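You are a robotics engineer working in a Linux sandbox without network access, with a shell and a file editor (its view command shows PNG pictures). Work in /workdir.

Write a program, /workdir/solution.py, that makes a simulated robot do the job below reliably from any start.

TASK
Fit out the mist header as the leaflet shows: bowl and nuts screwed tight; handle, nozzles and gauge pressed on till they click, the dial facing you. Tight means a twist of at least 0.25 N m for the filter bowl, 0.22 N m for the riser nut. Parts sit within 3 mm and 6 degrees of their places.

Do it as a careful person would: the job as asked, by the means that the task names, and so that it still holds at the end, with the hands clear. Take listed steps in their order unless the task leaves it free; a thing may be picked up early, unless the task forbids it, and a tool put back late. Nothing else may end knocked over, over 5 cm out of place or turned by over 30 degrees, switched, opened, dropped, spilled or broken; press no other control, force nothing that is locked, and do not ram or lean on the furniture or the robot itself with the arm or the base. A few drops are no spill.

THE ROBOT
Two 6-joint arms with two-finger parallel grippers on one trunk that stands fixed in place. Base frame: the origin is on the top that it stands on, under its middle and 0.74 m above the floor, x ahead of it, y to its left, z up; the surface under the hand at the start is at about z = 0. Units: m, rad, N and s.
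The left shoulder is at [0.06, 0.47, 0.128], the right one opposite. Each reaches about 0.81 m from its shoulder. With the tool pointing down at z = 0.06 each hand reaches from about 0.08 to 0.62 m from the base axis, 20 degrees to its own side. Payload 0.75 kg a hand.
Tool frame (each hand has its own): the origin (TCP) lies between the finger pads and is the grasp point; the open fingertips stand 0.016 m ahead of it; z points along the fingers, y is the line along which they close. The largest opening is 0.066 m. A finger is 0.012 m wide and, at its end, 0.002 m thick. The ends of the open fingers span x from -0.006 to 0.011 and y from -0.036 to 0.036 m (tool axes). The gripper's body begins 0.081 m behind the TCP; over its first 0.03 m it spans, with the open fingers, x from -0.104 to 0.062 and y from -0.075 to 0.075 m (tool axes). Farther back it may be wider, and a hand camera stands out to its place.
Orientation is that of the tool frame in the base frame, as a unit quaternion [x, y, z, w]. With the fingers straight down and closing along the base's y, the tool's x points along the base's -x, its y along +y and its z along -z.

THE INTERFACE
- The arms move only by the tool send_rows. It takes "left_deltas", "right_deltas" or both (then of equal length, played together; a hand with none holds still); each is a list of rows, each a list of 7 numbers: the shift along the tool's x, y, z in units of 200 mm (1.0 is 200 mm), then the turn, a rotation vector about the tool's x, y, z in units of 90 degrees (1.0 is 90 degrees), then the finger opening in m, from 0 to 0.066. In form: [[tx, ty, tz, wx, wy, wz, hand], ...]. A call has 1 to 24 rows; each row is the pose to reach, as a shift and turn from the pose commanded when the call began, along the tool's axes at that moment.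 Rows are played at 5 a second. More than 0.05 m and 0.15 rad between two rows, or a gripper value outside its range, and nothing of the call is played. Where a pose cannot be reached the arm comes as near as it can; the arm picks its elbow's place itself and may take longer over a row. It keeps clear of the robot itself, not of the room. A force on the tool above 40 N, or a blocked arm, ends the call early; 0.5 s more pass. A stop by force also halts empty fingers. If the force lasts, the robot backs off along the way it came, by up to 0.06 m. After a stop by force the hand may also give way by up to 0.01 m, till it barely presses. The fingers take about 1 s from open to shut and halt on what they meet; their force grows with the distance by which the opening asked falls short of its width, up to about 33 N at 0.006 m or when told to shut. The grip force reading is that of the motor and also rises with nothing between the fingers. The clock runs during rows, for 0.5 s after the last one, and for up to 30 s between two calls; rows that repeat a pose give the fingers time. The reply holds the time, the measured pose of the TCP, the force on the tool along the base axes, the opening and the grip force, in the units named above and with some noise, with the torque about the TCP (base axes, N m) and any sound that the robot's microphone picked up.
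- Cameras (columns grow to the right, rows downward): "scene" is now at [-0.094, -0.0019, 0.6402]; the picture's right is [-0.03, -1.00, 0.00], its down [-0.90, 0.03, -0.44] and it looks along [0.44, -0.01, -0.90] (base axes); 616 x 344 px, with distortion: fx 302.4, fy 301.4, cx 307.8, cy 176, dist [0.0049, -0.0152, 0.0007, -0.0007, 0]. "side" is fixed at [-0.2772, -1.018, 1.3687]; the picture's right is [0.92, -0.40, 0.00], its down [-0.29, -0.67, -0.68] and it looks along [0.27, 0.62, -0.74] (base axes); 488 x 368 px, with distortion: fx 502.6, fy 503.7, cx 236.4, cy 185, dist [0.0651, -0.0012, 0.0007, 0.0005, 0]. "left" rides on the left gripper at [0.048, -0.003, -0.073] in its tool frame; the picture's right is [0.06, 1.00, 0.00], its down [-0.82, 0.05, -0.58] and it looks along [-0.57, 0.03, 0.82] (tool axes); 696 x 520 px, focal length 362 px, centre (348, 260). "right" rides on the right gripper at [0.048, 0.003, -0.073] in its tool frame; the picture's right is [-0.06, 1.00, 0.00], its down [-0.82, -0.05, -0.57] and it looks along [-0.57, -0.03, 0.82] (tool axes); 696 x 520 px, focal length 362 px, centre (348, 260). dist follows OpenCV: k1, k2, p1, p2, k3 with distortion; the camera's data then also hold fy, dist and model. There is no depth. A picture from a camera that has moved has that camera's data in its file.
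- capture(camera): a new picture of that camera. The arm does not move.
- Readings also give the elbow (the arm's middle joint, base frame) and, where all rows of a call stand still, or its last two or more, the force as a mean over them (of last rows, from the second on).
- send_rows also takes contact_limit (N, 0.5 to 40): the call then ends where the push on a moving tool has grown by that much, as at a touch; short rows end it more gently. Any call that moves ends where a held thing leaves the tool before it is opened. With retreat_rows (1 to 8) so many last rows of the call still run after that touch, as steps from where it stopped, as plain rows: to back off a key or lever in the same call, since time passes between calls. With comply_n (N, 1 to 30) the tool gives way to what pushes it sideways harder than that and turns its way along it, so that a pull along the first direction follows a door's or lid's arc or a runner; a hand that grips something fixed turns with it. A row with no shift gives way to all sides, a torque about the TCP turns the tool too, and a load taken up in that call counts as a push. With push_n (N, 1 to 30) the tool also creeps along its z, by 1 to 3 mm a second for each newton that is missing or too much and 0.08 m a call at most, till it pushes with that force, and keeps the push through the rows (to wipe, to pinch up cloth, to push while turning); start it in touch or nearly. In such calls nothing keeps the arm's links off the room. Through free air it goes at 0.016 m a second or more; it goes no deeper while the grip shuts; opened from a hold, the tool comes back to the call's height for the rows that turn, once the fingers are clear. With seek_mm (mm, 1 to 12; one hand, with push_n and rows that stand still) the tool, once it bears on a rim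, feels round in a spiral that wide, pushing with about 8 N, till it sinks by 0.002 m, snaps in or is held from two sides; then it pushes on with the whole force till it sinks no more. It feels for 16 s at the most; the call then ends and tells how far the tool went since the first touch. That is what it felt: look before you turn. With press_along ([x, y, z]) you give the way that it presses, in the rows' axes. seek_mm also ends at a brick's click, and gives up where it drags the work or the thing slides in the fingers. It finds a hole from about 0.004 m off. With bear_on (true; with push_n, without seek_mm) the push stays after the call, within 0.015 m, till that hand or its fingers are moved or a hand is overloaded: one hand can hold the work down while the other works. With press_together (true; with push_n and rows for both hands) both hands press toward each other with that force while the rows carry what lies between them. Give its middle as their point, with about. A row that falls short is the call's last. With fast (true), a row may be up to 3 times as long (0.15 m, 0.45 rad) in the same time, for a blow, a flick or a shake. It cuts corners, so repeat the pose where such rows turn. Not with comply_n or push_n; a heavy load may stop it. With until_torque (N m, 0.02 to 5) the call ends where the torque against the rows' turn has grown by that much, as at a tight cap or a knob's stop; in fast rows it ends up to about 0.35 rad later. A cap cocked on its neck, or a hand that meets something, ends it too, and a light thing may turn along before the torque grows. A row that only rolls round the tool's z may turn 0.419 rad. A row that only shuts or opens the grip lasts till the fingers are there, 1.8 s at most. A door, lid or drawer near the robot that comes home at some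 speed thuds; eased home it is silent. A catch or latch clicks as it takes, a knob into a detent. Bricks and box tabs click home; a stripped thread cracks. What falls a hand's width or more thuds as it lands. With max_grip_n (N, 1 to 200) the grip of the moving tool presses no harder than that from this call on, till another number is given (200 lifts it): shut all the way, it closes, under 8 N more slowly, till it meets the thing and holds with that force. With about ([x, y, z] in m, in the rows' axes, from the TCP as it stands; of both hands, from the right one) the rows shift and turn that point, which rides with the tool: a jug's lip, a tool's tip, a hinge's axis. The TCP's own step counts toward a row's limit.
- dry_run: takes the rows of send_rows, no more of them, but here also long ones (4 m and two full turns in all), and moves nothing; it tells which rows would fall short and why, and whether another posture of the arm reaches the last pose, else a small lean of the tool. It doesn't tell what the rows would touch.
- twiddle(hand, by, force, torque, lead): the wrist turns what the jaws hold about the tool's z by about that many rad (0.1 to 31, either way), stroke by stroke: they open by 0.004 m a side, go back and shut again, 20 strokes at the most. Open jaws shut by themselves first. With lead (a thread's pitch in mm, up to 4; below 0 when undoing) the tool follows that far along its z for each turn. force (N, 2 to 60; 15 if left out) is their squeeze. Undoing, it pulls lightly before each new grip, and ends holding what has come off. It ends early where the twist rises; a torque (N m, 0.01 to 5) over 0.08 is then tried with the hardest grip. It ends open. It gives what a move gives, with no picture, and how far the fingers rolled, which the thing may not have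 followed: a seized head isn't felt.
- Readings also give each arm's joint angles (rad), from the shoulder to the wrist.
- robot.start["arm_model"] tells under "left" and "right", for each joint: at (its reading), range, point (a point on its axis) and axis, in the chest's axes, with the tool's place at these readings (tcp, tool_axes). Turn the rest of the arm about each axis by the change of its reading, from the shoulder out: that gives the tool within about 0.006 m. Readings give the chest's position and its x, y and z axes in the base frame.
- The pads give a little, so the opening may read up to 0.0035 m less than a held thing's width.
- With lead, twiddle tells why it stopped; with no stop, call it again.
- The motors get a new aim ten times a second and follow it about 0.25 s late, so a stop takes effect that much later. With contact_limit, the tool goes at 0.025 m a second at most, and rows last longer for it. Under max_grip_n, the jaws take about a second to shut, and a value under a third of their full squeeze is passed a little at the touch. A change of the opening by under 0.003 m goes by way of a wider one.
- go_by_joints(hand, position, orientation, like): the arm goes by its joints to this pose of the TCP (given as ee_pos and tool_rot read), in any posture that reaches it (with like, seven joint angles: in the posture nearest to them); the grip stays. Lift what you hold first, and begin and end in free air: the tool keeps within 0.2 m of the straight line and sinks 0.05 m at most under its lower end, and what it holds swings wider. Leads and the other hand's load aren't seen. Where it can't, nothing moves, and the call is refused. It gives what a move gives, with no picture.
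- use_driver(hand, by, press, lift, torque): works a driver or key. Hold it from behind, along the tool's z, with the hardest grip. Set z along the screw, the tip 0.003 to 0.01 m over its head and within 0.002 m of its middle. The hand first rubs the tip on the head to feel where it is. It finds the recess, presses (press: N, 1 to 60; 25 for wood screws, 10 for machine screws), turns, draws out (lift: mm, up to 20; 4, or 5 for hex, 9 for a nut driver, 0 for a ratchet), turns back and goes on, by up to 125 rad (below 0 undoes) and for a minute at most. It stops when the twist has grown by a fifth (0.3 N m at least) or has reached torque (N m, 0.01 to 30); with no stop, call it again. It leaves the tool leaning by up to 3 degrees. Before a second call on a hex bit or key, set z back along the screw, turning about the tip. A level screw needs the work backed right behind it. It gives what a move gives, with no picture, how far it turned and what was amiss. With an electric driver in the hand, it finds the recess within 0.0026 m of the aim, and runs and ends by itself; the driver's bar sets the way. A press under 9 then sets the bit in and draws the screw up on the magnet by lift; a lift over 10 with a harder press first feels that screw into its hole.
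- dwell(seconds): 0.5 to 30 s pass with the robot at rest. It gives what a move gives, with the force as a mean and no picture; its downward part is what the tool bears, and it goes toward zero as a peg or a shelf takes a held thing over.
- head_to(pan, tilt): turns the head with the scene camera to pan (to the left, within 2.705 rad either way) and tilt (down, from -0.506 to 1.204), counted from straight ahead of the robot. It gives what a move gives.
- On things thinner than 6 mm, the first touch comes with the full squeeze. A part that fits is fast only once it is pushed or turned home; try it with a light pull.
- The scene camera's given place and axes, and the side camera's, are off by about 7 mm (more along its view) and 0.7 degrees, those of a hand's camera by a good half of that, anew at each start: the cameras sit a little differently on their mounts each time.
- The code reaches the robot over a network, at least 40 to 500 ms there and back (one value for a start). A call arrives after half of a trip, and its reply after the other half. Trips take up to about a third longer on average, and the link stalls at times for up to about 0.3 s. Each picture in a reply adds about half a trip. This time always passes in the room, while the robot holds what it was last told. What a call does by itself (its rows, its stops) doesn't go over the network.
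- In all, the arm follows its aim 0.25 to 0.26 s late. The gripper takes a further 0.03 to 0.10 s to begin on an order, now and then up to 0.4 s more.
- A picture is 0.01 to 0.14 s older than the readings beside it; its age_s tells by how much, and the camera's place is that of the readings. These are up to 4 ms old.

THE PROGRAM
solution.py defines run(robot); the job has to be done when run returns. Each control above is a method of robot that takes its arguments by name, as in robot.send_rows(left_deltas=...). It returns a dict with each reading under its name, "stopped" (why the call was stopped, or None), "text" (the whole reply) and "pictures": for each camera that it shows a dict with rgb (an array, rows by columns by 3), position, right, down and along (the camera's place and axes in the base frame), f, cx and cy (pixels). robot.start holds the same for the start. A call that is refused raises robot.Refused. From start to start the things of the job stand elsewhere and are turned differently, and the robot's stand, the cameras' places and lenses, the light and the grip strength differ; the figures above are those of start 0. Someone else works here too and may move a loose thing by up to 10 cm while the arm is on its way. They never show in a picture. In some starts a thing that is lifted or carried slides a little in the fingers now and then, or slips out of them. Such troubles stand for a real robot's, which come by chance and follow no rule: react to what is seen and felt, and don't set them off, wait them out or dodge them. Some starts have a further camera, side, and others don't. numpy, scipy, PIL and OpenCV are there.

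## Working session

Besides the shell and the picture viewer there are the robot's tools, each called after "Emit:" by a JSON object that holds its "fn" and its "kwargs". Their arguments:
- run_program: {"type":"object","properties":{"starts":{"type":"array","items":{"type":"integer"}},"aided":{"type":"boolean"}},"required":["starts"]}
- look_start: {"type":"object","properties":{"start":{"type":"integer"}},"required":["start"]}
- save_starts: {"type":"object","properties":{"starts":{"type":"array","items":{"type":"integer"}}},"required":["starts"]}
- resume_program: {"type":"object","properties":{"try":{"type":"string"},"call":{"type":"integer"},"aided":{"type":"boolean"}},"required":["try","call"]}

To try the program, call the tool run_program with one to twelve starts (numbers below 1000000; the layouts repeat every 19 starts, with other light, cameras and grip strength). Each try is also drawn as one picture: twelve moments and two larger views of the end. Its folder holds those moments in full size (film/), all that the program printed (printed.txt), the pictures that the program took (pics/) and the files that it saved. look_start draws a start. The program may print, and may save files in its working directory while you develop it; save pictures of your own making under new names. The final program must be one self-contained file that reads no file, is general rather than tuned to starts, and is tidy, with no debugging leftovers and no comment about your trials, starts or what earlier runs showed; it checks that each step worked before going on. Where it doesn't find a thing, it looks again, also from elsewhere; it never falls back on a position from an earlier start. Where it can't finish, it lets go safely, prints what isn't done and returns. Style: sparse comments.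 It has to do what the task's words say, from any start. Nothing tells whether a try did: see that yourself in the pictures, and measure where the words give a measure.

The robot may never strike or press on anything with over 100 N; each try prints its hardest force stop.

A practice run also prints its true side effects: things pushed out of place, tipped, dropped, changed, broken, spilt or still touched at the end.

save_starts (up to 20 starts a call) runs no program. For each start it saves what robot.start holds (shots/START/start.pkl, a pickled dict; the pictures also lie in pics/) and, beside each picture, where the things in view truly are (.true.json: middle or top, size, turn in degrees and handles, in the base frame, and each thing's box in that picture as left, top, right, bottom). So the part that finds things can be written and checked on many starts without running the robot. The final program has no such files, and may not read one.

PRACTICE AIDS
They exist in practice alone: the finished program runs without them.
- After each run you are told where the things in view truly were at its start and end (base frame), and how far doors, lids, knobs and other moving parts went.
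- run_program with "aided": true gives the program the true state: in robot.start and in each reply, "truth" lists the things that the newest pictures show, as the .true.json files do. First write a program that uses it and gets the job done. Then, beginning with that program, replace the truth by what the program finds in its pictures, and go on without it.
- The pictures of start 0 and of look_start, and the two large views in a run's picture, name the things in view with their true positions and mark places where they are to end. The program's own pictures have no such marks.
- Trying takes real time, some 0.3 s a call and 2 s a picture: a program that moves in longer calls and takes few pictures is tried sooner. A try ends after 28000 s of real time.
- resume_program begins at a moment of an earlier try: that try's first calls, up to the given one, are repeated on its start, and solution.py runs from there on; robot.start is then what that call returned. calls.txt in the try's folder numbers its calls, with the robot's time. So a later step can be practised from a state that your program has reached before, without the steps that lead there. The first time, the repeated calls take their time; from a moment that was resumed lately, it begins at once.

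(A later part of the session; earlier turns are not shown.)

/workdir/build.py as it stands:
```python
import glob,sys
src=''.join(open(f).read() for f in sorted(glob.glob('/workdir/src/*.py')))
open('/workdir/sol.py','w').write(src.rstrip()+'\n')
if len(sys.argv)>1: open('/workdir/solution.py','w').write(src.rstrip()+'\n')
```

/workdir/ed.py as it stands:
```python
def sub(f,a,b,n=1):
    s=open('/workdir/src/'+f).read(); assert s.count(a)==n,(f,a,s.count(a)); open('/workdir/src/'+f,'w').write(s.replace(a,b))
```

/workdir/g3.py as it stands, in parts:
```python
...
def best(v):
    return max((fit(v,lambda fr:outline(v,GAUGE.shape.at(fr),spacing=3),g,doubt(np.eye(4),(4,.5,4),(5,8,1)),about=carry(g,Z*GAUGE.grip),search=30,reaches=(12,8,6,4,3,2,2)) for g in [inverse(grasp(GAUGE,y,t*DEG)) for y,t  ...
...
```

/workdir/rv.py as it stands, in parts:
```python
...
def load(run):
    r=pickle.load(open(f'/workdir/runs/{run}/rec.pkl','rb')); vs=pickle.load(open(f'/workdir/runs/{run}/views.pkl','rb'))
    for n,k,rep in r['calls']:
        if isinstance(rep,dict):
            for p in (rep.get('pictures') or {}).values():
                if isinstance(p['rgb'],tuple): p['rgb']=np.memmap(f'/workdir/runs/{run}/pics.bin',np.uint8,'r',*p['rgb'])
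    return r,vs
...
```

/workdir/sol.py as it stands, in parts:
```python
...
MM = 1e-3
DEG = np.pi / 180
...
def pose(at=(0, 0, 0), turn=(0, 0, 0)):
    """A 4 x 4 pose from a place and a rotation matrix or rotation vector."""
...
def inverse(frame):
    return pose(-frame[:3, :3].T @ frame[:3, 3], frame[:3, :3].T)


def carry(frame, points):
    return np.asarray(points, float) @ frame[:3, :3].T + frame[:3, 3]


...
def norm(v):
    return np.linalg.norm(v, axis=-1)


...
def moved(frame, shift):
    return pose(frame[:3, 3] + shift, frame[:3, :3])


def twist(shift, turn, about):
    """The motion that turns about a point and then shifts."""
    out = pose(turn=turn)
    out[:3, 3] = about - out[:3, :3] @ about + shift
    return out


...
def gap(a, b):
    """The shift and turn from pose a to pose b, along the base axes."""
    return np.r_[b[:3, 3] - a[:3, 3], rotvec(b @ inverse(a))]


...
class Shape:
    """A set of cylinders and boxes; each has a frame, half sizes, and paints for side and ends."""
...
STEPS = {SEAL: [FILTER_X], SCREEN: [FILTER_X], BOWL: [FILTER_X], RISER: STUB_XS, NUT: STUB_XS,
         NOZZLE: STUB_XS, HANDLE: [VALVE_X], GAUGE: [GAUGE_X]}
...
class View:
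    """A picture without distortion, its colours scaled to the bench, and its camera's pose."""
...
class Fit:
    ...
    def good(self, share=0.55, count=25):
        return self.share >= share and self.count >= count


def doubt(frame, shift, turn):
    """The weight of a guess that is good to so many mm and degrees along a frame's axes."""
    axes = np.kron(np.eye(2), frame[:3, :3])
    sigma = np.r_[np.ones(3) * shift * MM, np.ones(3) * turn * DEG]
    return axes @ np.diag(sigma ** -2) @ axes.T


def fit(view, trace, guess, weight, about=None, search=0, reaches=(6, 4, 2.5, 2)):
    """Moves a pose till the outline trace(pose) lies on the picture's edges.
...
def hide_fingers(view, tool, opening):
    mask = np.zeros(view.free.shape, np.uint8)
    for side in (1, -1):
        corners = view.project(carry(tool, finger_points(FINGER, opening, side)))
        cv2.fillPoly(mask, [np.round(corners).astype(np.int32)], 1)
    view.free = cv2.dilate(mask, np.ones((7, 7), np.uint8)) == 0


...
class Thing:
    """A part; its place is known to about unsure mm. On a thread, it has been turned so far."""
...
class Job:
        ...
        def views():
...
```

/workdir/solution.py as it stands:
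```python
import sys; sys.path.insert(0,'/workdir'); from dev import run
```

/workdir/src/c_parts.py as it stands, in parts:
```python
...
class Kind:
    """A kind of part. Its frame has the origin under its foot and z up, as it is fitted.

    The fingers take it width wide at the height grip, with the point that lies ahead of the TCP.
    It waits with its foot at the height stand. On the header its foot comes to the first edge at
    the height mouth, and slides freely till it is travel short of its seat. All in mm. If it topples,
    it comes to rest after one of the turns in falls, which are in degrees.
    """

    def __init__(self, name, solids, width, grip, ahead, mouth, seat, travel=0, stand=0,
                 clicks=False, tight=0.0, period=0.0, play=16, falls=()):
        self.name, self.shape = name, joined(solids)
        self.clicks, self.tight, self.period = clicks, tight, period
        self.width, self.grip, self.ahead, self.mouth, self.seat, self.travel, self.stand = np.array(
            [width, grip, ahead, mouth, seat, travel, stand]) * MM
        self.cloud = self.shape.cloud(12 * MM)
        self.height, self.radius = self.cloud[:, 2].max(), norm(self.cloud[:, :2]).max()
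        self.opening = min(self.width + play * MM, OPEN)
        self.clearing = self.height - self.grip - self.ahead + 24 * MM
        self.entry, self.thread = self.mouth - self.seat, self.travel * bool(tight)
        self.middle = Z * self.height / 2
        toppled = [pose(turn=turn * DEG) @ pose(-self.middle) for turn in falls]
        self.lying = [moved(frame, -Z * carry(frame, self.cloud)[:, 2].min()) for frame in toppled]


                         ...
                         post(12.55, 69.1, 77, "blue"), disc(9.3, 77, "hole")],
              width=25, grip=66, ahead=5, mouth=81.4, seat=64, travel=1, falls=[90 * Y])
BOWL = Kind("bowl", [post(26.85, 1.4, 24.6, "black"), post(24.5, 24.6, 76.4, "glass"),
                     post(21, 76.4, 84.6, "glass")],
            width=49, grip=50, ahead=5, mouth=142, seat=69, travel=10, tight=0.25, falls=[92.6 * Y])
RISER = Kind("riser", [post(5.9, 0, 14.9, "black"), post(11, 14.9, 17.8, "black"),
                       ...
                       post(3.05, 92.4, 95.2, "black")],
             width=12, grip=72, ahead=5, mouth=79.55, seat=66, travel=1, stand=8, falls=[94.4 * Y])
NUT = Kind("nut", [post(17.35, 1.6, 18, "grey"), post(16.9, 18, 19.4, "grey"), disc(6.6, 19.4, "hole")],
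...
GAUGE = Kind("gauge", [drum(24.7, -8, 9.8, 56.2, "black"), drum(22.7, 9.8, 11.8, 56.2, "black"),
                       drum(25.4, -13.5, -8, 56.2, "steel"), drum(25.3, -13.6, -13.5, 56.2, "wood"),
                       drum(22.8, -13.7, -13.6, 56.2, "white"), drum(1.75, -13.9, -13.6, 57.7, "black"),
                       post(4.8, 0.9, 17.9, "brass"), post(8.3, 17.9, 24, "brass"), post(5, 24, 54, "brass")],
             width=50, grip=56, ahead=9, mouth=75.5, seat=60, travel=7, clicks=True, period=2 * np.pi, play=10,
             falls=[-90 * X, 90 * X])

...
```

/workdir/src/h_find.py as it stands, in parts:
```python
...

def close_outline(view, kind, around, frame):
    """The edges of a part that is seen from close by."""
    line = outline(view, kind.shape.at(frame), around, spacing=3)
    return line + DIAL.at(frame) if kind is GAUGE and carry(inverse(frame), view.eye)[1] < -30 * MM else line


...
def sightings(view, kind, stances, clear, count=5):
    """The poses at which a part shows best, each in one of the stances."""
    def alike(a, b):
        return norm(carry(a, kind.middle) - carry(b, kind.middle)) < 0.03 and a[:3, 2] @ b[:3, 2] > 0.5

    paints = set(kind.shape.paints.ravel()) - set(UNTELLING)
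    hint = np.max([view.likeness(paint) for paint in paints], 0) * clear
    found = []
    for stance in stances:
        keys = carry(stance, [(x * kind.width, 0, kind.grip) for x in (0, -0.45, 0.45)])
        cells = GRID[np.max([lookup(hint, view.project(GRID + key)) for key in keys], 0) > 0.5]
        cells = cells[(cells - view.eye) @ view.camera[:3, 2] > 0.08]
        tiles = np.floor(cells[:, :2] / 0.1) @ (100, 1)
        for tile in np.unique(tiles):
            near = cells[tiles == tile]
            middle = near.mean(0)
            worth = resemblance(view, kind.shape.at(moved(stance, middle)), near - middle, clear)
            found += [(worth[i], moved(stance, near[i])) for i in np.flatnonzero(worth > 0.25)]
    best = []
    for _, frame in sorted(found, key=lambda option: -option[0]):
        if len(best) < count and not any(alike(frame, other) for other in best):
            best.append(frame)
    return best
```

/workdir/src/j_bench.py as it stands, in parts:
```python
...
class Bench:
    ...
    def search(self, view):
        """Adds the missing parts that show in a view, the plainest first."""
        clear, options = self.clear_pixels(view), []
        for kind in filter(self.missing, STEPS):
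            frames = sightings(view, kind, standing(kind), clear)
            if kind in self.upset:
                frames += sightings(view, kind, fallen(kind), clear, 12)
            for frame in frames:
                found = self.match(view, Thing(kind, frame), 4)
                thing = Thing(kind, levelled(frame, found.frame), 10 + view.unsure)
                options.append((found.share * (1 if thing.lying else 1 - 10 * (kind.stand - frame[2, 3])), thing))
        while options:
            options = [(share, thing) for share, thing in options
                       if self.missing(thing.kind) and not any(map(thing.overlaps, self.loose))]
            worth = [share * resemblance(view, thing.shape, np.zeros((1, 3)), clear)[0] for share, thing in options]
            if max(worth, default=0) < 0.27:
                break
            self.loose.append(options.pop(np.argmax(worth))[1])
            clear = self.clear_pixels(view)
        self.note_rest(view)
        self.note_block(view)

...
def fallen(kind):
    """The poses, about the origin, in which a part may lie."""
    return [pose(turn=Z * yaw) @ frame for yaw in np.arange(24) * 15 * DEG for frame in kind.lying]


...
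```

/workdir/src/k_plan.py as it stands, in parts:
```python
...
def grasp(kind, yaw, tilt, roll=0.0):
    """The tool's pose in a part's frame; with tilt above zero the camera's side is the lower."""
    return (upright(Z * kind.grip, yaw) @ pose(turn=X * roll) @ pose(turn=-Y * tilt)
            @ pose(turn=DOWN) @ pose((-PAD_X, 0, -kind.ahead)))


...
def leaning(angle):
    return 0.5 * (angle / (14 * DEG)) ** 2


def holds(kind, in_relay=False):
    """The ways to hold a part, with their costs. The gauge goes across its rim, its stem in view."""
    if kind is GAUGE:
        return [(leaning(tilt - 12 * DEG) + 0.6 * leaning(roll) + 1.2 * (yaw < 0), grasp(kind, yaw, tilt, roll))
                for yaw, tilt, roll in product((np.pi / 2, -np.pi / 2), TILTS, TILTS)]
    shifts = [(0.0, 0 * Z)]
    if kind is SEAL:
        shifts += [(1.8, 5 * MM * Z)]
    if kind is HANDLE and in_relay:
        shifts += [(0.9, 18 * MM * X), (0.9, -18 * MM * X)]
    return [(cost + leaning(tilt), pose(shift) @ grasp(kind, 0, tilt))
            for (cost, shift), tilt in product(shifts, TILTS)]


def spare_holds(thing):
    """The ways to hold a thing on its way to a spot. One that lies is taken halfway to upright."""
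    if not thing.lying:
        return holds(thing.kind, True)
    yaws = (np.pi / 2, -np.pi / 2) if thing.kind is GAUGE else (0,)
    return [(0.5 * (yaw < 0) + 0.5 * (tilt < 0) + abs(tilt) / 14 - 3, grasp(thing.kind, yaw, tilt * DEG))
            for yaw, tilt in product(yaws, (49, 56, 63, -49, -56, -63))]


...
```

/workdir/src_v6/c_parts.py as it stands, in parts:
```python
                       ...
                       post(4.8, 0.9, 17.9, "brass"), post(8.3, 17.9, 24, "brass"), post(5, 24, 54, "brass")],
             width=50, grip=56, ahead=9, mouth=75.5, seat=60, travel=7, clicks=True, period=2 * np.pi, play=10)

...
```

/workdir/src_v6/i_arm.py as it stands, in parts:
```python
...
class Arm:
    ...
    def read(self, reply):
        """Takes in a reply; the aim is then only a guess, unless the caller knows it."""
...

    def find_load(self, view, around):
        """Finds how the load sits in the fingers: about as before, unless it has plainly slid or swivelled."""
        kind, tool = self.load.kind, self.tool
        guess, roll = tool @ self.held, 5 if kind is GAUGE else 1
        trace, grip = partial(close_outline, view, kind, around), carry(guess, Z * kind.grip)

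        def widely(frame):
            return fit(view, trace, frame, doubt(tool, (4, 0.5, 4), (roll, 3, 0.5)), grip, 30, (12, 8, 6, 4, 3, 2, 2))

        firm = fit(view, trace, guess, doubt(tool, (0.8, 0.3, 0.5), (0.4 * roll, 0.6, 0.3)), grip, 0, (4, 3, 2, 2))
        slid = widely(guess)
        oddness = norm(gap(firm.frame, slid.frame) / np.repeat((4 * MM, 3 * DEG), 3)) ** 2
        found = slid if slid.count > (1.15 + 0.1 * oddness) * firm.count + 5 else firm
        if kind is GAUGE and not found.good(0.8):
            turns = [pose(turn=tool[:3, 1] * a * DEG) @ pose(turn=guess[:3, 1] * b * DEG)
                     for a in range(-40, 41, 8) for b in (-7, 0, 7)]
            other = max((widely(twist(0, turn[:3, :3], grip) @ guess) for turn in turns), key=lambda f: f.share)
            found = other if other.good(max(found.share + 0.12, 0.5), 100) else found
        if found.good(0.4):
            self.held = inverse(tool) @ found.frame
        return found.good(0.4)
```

```bash
cd /workdir && python3 - <<'E'
from ed import sub
s=open('src/i_arm.py').read()
a=s.index('    def find_load(self')
s=s[:a]+'''    def find_load(self, view, around):
        """Finds how the load sits in the fingers: about as before, unless it has plainly slid or swivelled."""
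        kind, tool = self.load.kind, self.tool
        guess = tool @ self.held
        trace, grip = partial(close_outline, view, kind, around), carry(guess, Z * kind.grip)
        roll, plain, better = (5, 0.8, 0.12) if dial_shows(view, kind, guess) else (1, 0.5, 0.25)

        def widely(frame):
            return fit(view, trace, frame, doubt(tool, (4, 0.5, 4), (roll, 3, 0.5)), grip, 30, (12, 8, 6, 4, 3, 2, 2))

        firm = fit(view, trace, guess, doubt(tool, (0.8, 0.3, 0.5), (0.4 * roll, 0.6, 0.3)), grip, 0, (4, 3, 2, 2))
        slid = widely(guess)
        oddness = norm(gap(firm.frame, slid.frame) / np.repeat((4 * MM, 3 * DEG), 3)) ** 2
        found = slid if slid.count > (1.15 + 0.1 * oddness) * firm.count + 5 else firm
        if not found.good(plain):
            other = max(map(widely, strayed(kind, guess, tool[:3, 1])), key=lambda option: option.share)
            found = other if other.good(max(found.share + better, 0.55), found.count) else found
        if found.good(0.4):
            self.held = inverse(tool) @ found.frame
        return found.good(0.4)


def strayed(kind, frame, across):
    """The poses into which a part may slide, or the gauge swivel, between fingers that close along across."""
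    if kind is not GAUGE:
        return [moved(frame, -Z * drop) for drop in np.arange(6 * MM, kind.clearing - 8 * MM, 7 * MM)]
    grip = carry(frame, Z * kind.grip)
    return [twist(0, across * pitch * DEG, grip) @ twist(0, frame[:3, 1] * roll * DEG, grip) @ frame
            for pitch in range(-40, 41, 8) for roll in (-7, 0, 7)]


'''
open('src/i_arm.py','w').write(s)
sub('h_find.py','''def close_outline(view, kind, around, frame):''','''def dial_shows(view, kind, frame):
    return kind is GAUGE and carry(inverse(frame), view.eye)[1] < -30 * MM


def close_outline(view, kind, around, frame):''')
sub('h_find.py','''if kind is GAUGE and carry(inverse(frame), view.eye)[1] < -30 * MM else line''','''if dial_shows(view, kind, frame) else line''')
sub('h_find.py','''        if len(best) < count and not any(alike(frame, other) for other in best):
            best.append(frame)
    return best
''','''        if len(best) < count and not any(alike(frame, other) for other in best):
            best.append(frame)
    return best
''')
sub('k_plan.py','''    """The ways to hold a part, with their costs. The gauge goes across its rim, its stem in view."""
    if kind is GAUGE:
        return [(leaning(tilt - 12 * DEG) + 0.6 * leaning(roll) + 1.2 * (yaw < 0), grasp(kind, yaw, tilt, roll))
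''','''    """The ways to hold a part, with their costs. The gauge goes across its rim, best with its dial in view."""
    if kind is GAUGE:
        behind = 1.2 if in_relay else 8
        return [(leaning(tilt - 12 * DEG) + 0.6 * leaning(roll) + behind * (yaw < 0), grasp(kind, yaw, tilt, roll))
''')
sub('k_plan.py','''    yaws = (np.pi / 2, -np.pi / 2) if thing.kind is GAUGE else (0,)
    return [(0.5 * (yaw < 0) + 0.5 * (tilt < 0) + abs(tilt) / 14 - 3, grasp(thing.kind, yaw, tilt * DEG))
            for yaw, tilt in product(yaws, (49, 56, 63, -49, -56, -63))]
''','''    return [(0.5 * (tilt < 0) + abs(tilt) / 14 - 3, grasp(thing.kind, 0, tilt * DEG))
            for tilt in (49, 56, 63, -49, -56, -63)]
''')
sub('c_parts.py','''All in mm. If it topples,
    it comes to rest after one of the turns in falls, which are in degrees.''','''All in mm. A round part
    that topples comes to rest after a turn of topple degrees.''')
sub('c_parts.py','play=16, falls=()):','play=16, topple=None):')
sub('c_parts.py','''        self.middle = Z * self.height / 2
        toppled = [pose(turn=turn * DEG) @ pose(-self.middle) for turn in falls]
        self.lying = [moved(frame, -Z * carry(frame, self.cloud)[:, 2].min()) for frame in toppled]
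''','''        self.middle, self.topple = Z * self.height / 2, topple
''')
sub('c_parts.py','falls=[90 * Y]','topple=90',2)
sub('c_parts.py','falls=[92.6 * Y]','topple=92.6')
sub('c_parts.py','falls=[94.4 * Y]','topple=94.4')
sub('c_parts.py',''' play=10,
             falls=[-90 * X, 90 * X])''',' play=10)')
sub('j_bench.py','''    return [pose(turn=Z * yaw) @ frame for yaw in np.arange(24) * 15 * DEG for frame in kind.lying]
''','''    frame = pose(turn=Y * kind.topple * DEG) @ pose(-kind.middle)
    frame = moved(frame, -Z * carry(frame, kind.cloud)[:, 2].min())
    return [pose(turn=Z * yaw) @ frame for yaw in np.arange(24) * 15 * DEG]
''')
sub('j_bench.py','if kind in self.upset:','if kind in self.upset and kind.topple:')
E
python3 build.py; awk 'length>120{print FILENAME": "FNR}' src/*.py; cat g7.py | head -30; cat plan2.py | head -60
```

```text
from g4 import *
import sys,importlib
M=importlib.import_module(sys.argv[1]); step=int(sys.argv[2]); big=len(sys.argv)>3
fits=[]; f0=M.fit
def ff(*a,**k): r=f0(*a,**k); fits.append(r); return r
M.fit=ff
class A(M.Arm):
    def __init__(s): pass
    tool=np.eye(4)
rg=np.random.default_rng(0); res=[]
for d in D[::step]:
    v=vw(d); a=A(); a.load=M.Thing(M.GAUGE,None); feet=[]; oks=[]; sh=[]; hs=[]
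    for i in range(7):
        s=rg.normal(0,1,6)*(1.3,.2,1.8,3*DEG,2*DEG,.4*DEG)*(i>0)
        if big and i: s[4]=rg.uniform(-35,35)*DEG
        a.held=twist(s[:3]*MM,s[3:],carry(d['held'],Z*.056))@d['held']; fits.clear()
        oks.append(a.find_load(v,M.Shape())); sh.append(max(f.share for f in fits))
        if not big: a.find_load(v,M.Shape())
        feet.append(a.held[:3,3]/MM); hs.append(a.held)
    feet=np.array(feet); med=np.median(feet,0); e=norm((feet-med)@d['held'][:3,:2]); res.append((e,np.array(oks),np.array(sh),med-d['held'][:3,3]/MM))
    if e.max()>.7 or not all(oks): print(d['name'],'front' if front(d['held']) else 'REAR','%.0f'%pitch(d['held']),e.round(1),np.round(sh,2),(med-d['held'][:3,3]/MM).round(1))
e=np.concatenate([r[0] for r in res]); print(sys.argv[1],'n',len(e),'>0.7: %.3f >1.5: %.3f'%((e>.7).mean(),(e>1.5).mean()),'fail',1-np.concatenate([r[1] for r in res]).mean(),'share pct',np.percentile([r[2][0] for r in res],(0,5,50)),'bias',np.median([r[3] for r in res],0),np.std([r[3] for r in res],0))
"""offline plan + routes; args: layout or rSEED for a random one"""
from data import *
import time,sys,sol
def rand_layout(seed):
    rg=np.random.default_rng(seed); s=int(rg.integers(19)); H=Hs[s]
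    return s,rg
for a in sys.argv[1:]:
    t0=time.time(); rg=None
    if a[0]=='r': s,rg=rand_layout(int(a[1:]))
    else: s=int(a)
    st=pickle.load(open(f'shots/{s}/start.pkl','rb')); arms=[Arm(Fk(st),h) for h in('left','right')]; H=Hs[s]
    v=View(st['pictures']['scene']); H2=spot_header(v); B=Bench(H,H@inverse(H2)@spot_leaflet(v,H2)); P=Planner(B,arms); B.loose=[Thing(k,f) for k,f in things(s)]
    v.camera=H@inverse(H2)@v.camera; B.note_rest(v); B.note_block(v); o=f'{a}({s}): '
    if rg is not None:
        pool={k:[inverse(Hs[l])@f for l in range(19) for kk,f in things(l) if kk is k] for k in STEPS}
        for t in B.loose:
            if t.kind in (SEAL,RISER): continue
            for _ in range(200):
                f=H@pool[t.kind][rg.integers(len(pool[t.kind]))]; f=upright(f[:3,3]+np.r_[rg.normal(0,.03,2),0],rg.uniform(0,6.28))
                far=min(norm(f[:2,3]-h.chain.shoulder[:2]) for h in arms)
                if far<.6 and f[0,3]>0 and norm(B.cloud(t)[:,:2]-f[:2,3]).min()-t.kind.radius>.022 and carry(inverse(H),f[:3,3])[1]<.15: t.frame=f; break
    def go(arm,goal,tag):
        global o
        cl=B.cloud(); body=gripper(max(arm.opening,arm.gap))+(arm.load.kind.shape.at(arm.held) if arm.load else Shape())
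        path=route(arm,goal,cl); r=np.array([room(body,arm.true_pose(q),cl).min() for q in [arm.joints]+path])/MM
        if r[1:-1].min(initial=99)<min(4,r[0]-.5,r[-1]-.5) or r[-1]<1: o+='<%s %.0f|%.1f|%.0f>'%(tag,r[0],r.min(),r[-1])
        arm.joints=path[-1]
    busy=None
    def tv(arm,goal,tag):
        global busy
        if busy not in(None,arm): go(busy,pose((.2,.52*busy.side,.3),DOWN),'park')
        busy=arm; go(arm,goal,tag)
    def put(arm,tool): arm.joints=(reachable(arm.straight(arm.tool,tool,.008)) or [arm.joints])[-1]
    for arm in arms: arm.joints=arm.solve(pose((.2,.52*arm.side,.3),DOWN))
    def carry_out(m):
        global o
        arm,t,k=m.arm,m.thing,m.thing.kind; t.frame=m.frame; arm.opening=arm.gap=k.opening; tool=m.frame@m.hold
        o+=f'{k.name[:3]}:{arm.hand[0]}{np.arcsin(-m.hold[2,0])/DEG:.0f}'; c=P.taking(t,arm,m.hold)[0]
        if c>2.5: o+='!%.1f'%c
        tv(arm,pulled_in(arm.chain,tool@pose(-Z*max(.13-tool[2,3],.06)),.59),'hov'); tv(arm,backed(tool,k.clearing),'app')
        put(arm,tool); arm.load,arm.held,arm.opening,arm.gap=t,inverse(m.hold),0,k.width; B.loose.remove(t); put(arm,moved(tool,.03*Z))
        if m.x is None:
            tv(arm,Job.carrying(arm,m.spot,.015),'rel'); t.frame=m.spot; B.loose.append(t); o+='>R(%.0f,%.0f)'%tuple(m.spot[:2,3]/MM); put(arm,Job.carrying(arm,m.spot,0))
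        else:
            c,seat=P.fitting(k,m.x,arm,m.hold)
            if c>2.5: o+='?%.1f'%c
            tv(arm,Job.carrying(arm,seat,k.entry+.012),'car'); put(arm,Job.carrying(arm,seat,k.thread)); t.frame=B.seat(k,m.x); B.fitted.append(t)
        arm.load=None; arm.opening=arm.gap=k.opening; put(arm,backed(arm.tool,k.entry+.012 if k is NUT and m.x else k.clearing))
        if k.tight and m.x is not None:
            arm,l,lo,hi,e=P.stroke(k,t.frame); o+='(%s%.0f,%.1f)'%(arm.hand[0],l/DEG,hi-lo); arm.opening=arm.gap=k.width+.01
            tv(arm,moved(t.frame,Z*(k.thread+(k.entry if k is NUT else k.clearing)))@turning(k,e,l),'tig')
        o+=' '
    for t in list(B.loose):
        try:
            if P.hemmed_in(t): o+='EARLY '; carry_out(P.relay(t,STEPS[t.kind]))
        except Trouble as e: o+=f'[{e}] '
    for k,xs in STEPS.items():
        xs=list(xs); n=0
        while xs and n<5:
            try: m=P.next_move(k,xs); carry_out(m)
```

```bash
cd /workdir && cat g4.py | head -20; cat > t20.py <<'E'
"""replay find_load on recorded views; report when the wide search ran"""
import sol,pickle,glob,sys,numpy as np
from sol import *
np.set_printoptions(precision=1,suppress=True,linewidth=200)
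K={k.name:k for k in STEPS}; ran=[]; s0=sol.strayed
def st(*a): ran.append(1); return s0(*a)
sol.strayed=st
fits=[]; f0=sol.fit
def ff(*a,**k): r=f0(*a,**k); fits.append(r); return r
sol.fit=ff
class A(Arm):
    def __init__(s): pass
    tool=None
n=0;sh={}
for run in sys.argv[1:]:
    V=pickle.load(open(run+'/views.pkl','rb')); C=pickle.load(open(run+'/rec.pkl','rb'))['calls']; raw=np.memmap(run+'/pics.bin',np.uint8,'r')
    for d in V:
        if not d['load'] or d['load']=='gauge' : continue
        p=dict(C[d['call']-1][2]['pictures'][d['hand']]); o,shape=p['rgb']; p['rgb']=np.array(raw[o:o+np.prod(shape)]).reshape(shape)
        v=View(p); v.camera=d['tool']@d['mount']; hide_fingers(v,d['tool'],d['gap'])
        for up in (0,.018):
            k=K[d['load']]
            if up and k.clearing<.04: continue
            a=A(); a.tool=d['tool']; a.load=Thing(k,None); h=inverse(a.tool)@moved(a.tool@d['held'],Z*up); a.held=h; ran.clear(); fits.clear()
            ok=a.find_load(v,Shape()); n+=1; g=gap(a.tool@d['held'],a.tool@a.held)
            if not up: sh.setdefault(k.name,[]).append(max(f.share for f in fits[:2]))
            if (ran and not up) or not ok or norm(g[:3])>4*MM: print(run[5:],d['call'],k.name,'up',up,ok,bool(ran),['%.2f'%f.share for f in fits],g[:3]/MM,g[3:]/DEG)
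print(n,{k:np.percentile(v,(0,10,50)).round(2).tolist() for k,v in sh.items()})
E
(timeout 550 python3 plan2.py 0 1 2 3 4 5 6 7 8 9 > a.txt 2>&1 &); timeout 500 python3 t20.py runs/028_start123 runs/028_start120 runs/028_start124 $(ls -d runs/023_start* | head -4) 2>&1 | cut -c1-200 | tail -40
```

```text
from data import *
from g1 import draw
import sol
D=pickle.load(open('gauge_dev.pkl','rb'))+pickle.load(open('gauge_full.pkl','rb'))
def vw(d):
    v=View(dict(rgb=d['rgb'],f=362,cx=348,cy=260,right=X,down=Y,along=Z,position=0*X)); v.rgb=d['rgb'].astype(np.float32); v.tones=v.rgb@TONES.T; v.camera=d['mount']; hide_fingers(v,np.eye(4),.05); return v
def pitch(h): return np.arcsin(-h[0,2])/DEG
def front(h): return h[0,1]<0
if __name__=='__main__':
    seen={}; 
    for d in D: seen.setdefault((d['name'].split(':')[0],round(pitch(d['held'])/5),front(d['held'])),d)
    ims=[]
    for k,d in seen.items():
        im=d['rgb'][90:345,225:475,::-1].copy(); im=cv2.resize(im,(200,204)); cv2.putText(im,'%s %.0f'%(d['name'][5:],pitch(d['held'])),(2,14),0,.45,(0,255,255),1); ims.append(im)
    while len(ims)%9: ims.append(ims[0]*0)
    cv2.imwrite('view/a.png',np.vstack([np.hstack(ims[i:i+9]) for i in range(0,len(ims),9)])); print(len(D),len(seen))
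028_start123 77 bowl up 0 True True ['0.16', '0.29', '0.22', '0.23', '0.63', '0.63', '0.62', '0.49'] [  1.4   2.3 -32.4] [ 1.7 -1.4  0.2]
028_start123 77 bowl up 0.018 True True ['0.09', '0.14', '0.15', '0.30', '0.29', '0.25', '0.24', '0.63'] [  1.4   2.3 -32.4] [ 1.7 -1.4  0.2]
028_start123 87 bowl up 0 True True ['0.19', '0.18', '0.73', '0.73', '0.73', '0.73', '0.57', '0.57'] [  0.1   1.7 -23.1] [-0.4  1.1 -0.1]
028_start123 87 bowl up 0.018 True True ['0.04', '0.21', '0.30', '0.28', '0.29', '0.73', '0.73', '0.73'] [  0.2   1.7 -23.1] [-0.4  1.1 -0.1]
028_start123 103 bowl up 0 True True ['0.15', '0.26', '0.75', '0.74', '0.75', '0.74', '0.74', '0.69'] [ -1.4   0.3 -28.9] [-0.9 -0.8  0. ]
028_start123 103 bowl up 0.018 True True ['0.08', '0.16', '0.27', '0.25', '0.26', '0.75', '0.75', '0.74'] [ -1.4   0.3 -28.9] [-0.9 -0.8  0. ]
028_start123 108 bowl up 0 True True ['0.19', '0.32', '0.53', '0.74', '0.74', '0.74', '0.66', '0.67'] [ -1.8   3.4 -25.3] [0.3 1.  0.1]
028_start123 108 bowl up 0.018 True True ['0.15', '0.23', '0.25', '0.29', '0.31', '0.70', '0.74', '0.74'] [ -1.8   3.4 -25.3] [0.3 1.  0.1]
028_start123 115 bowl up 0 True True ['0.24', '0.73', '0.73', '0.73', '0.73', '0.69', '0.70', '0.70'] [ -0.3  -4.3 -18.6] [-0.5  0.3 -0. ]
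028_start123 115 bowl up 0.018 True True ['0.16', '0.30', '0.30', '0.73', '0.73', '0.73', '0.73', '0.68'] [ -0.3  -4.3 -18.6] [-0.5  0.3 -0. ]
028_start124 54 riser up 0.018 True False ['0.12', '0.55'] [-5.2  1.9  6.6] [ 2.9  7.6 -0.2]
023_start77 48 seal up 0 True False ['0.11', '0.92'] [-0.5  0.6 -6.3] [ 0.4 -0.2 -0. ]
023_start77 95 bowl up 0.018 False True ['0.20', '0.23', '0.54', '0.53', '0.54', '0.41', '0.54', '0.39'] [ 0.  0. 18.] [0. 0. 0.]
023_start77 97 bowl up 0.018 False True ['0.21', '0.24', '0.54', '0.54', '0.54', '0.41', '0.54', '0.42'] [ 0.  0. 18.] [ 0.  0. -0.]
023_start77 189 riser up 0.018 True False ['0.12', '0.52'] [-5.1 -1.4 10.2] [-2.2  6.3  0. ]
023_start84 122 bowl up 0.018 False True ['0.22', '0.27', '0.54', '0.53', '0.54', '0.48', '0.47', '0.47'] [-0.  0. 18.] [-0. -0. -0.]
023_start84 278 riser up 0.018 True False ['0.06', '0.57'] [-3.  -1.   2.5] [-2.4  7.3  0.1]
023_start84 337 nut up 0 True True ['0.49', '0.48', '0.48', '0.51'] [-0.   0.1 -0.1] [-0.   0.1  0. ]
023_start85 276 riser up 0.018 True False ['0.10', '0.55'] [-3.2  0.   2.7] [-0.4  8.  -0.1]
023_start85 302 nut up 0 True True ['0.45', '0.45', '0.45', '0.47'] [ 0.1  0.1 -0.2] [-0.  0. -0.]
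023_start85 304 nut up 0 True True ['0.50', '0.48', '0.48', '0.47'] [ 0.1  0.1 -0.1] [-0.  0. -0.]
023_start85 698 nozzle up 0 True True ['0.49', '0.75', '0.75', '0.63', '0.29', '0.23'] [-0.7 -2.7 -3. ] [-2.8  0.7  0. ]
023_start86 97 bowl up 0.018 False True ['0.32', '0.21', '0.57', '0.56', '0.56', '0.44', '0.41', '0.43'] [-0.  0. 18.] [-0.  0. -0.]
023_start86 372 nut up 0 True True ['0.49', '0.47', '0.51', '0.50'] [-0. -0. -0.] [-0.2  0.1 -0. ]
249 {'bowl': [0.19, 0.3, 0.61], 'riser': [0.78, 0.81, 0.88], 'nozzle': [0.51, 0.71, 0.95], 'nut': [0.45, 0.52, 0.61], 'seal': [0.68, 0.75, 0.92], 'screen': [0.69, 0.71, 0.8], 'handle': [0.83, 0.84, 0.
```

```bash
cd /workdir && timeout 560 python3 plan2.py 10 11 12 13 14 15 16 17 18 > b.txt 2>&1; sleep 5; cat a.txt b.txt | sed -E 's/^([0-9]+\([0-9]+\)): (.*)(han:.*)/\1 \3/' | cut -c1-200; grep -c "<" a.txt b.txt; grep -o "<[^>]*>" a.txt b.txt | head
```

```text
0(0) han:l-0 gau:r14>R(132,56) gau:l7  111
1(1) han:l-0 gau:r14>R(228,-16) gau:l7  157
2(2) han:l-0 gau:r28  48
3(3) han:l-0 gau:l7  74
4(4) han:l-0 gau:l14  102
5(5) han:l-0 gau:r14  47
10(10) han:l-0 gau:l14  104
11(11) han:l-0 gau:l7  104
12(12) han:l7 gau:r7  55
13(13) han:l-7 gau:l7  97
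14(14) han:l-0 gau:r7>R(180,-16) gau:l21  106
a.txt:0
b.txt:0
```

```bash
cd /workdir && pkill -f plan2.py; : > mode; python3 build.py x && cp solution.py sol_v7.py && rm -rf src_v7 && cp -r src src_v7 && python3 -c "import solution" && python3 -m pyflakes solution.py 2>&1 | head; awk 'length>120{print FILENAME": "FNR}' solution.py; wc -l solution.py
```

```text
python3.13: No module named pyflakes
2007 solution.py
```

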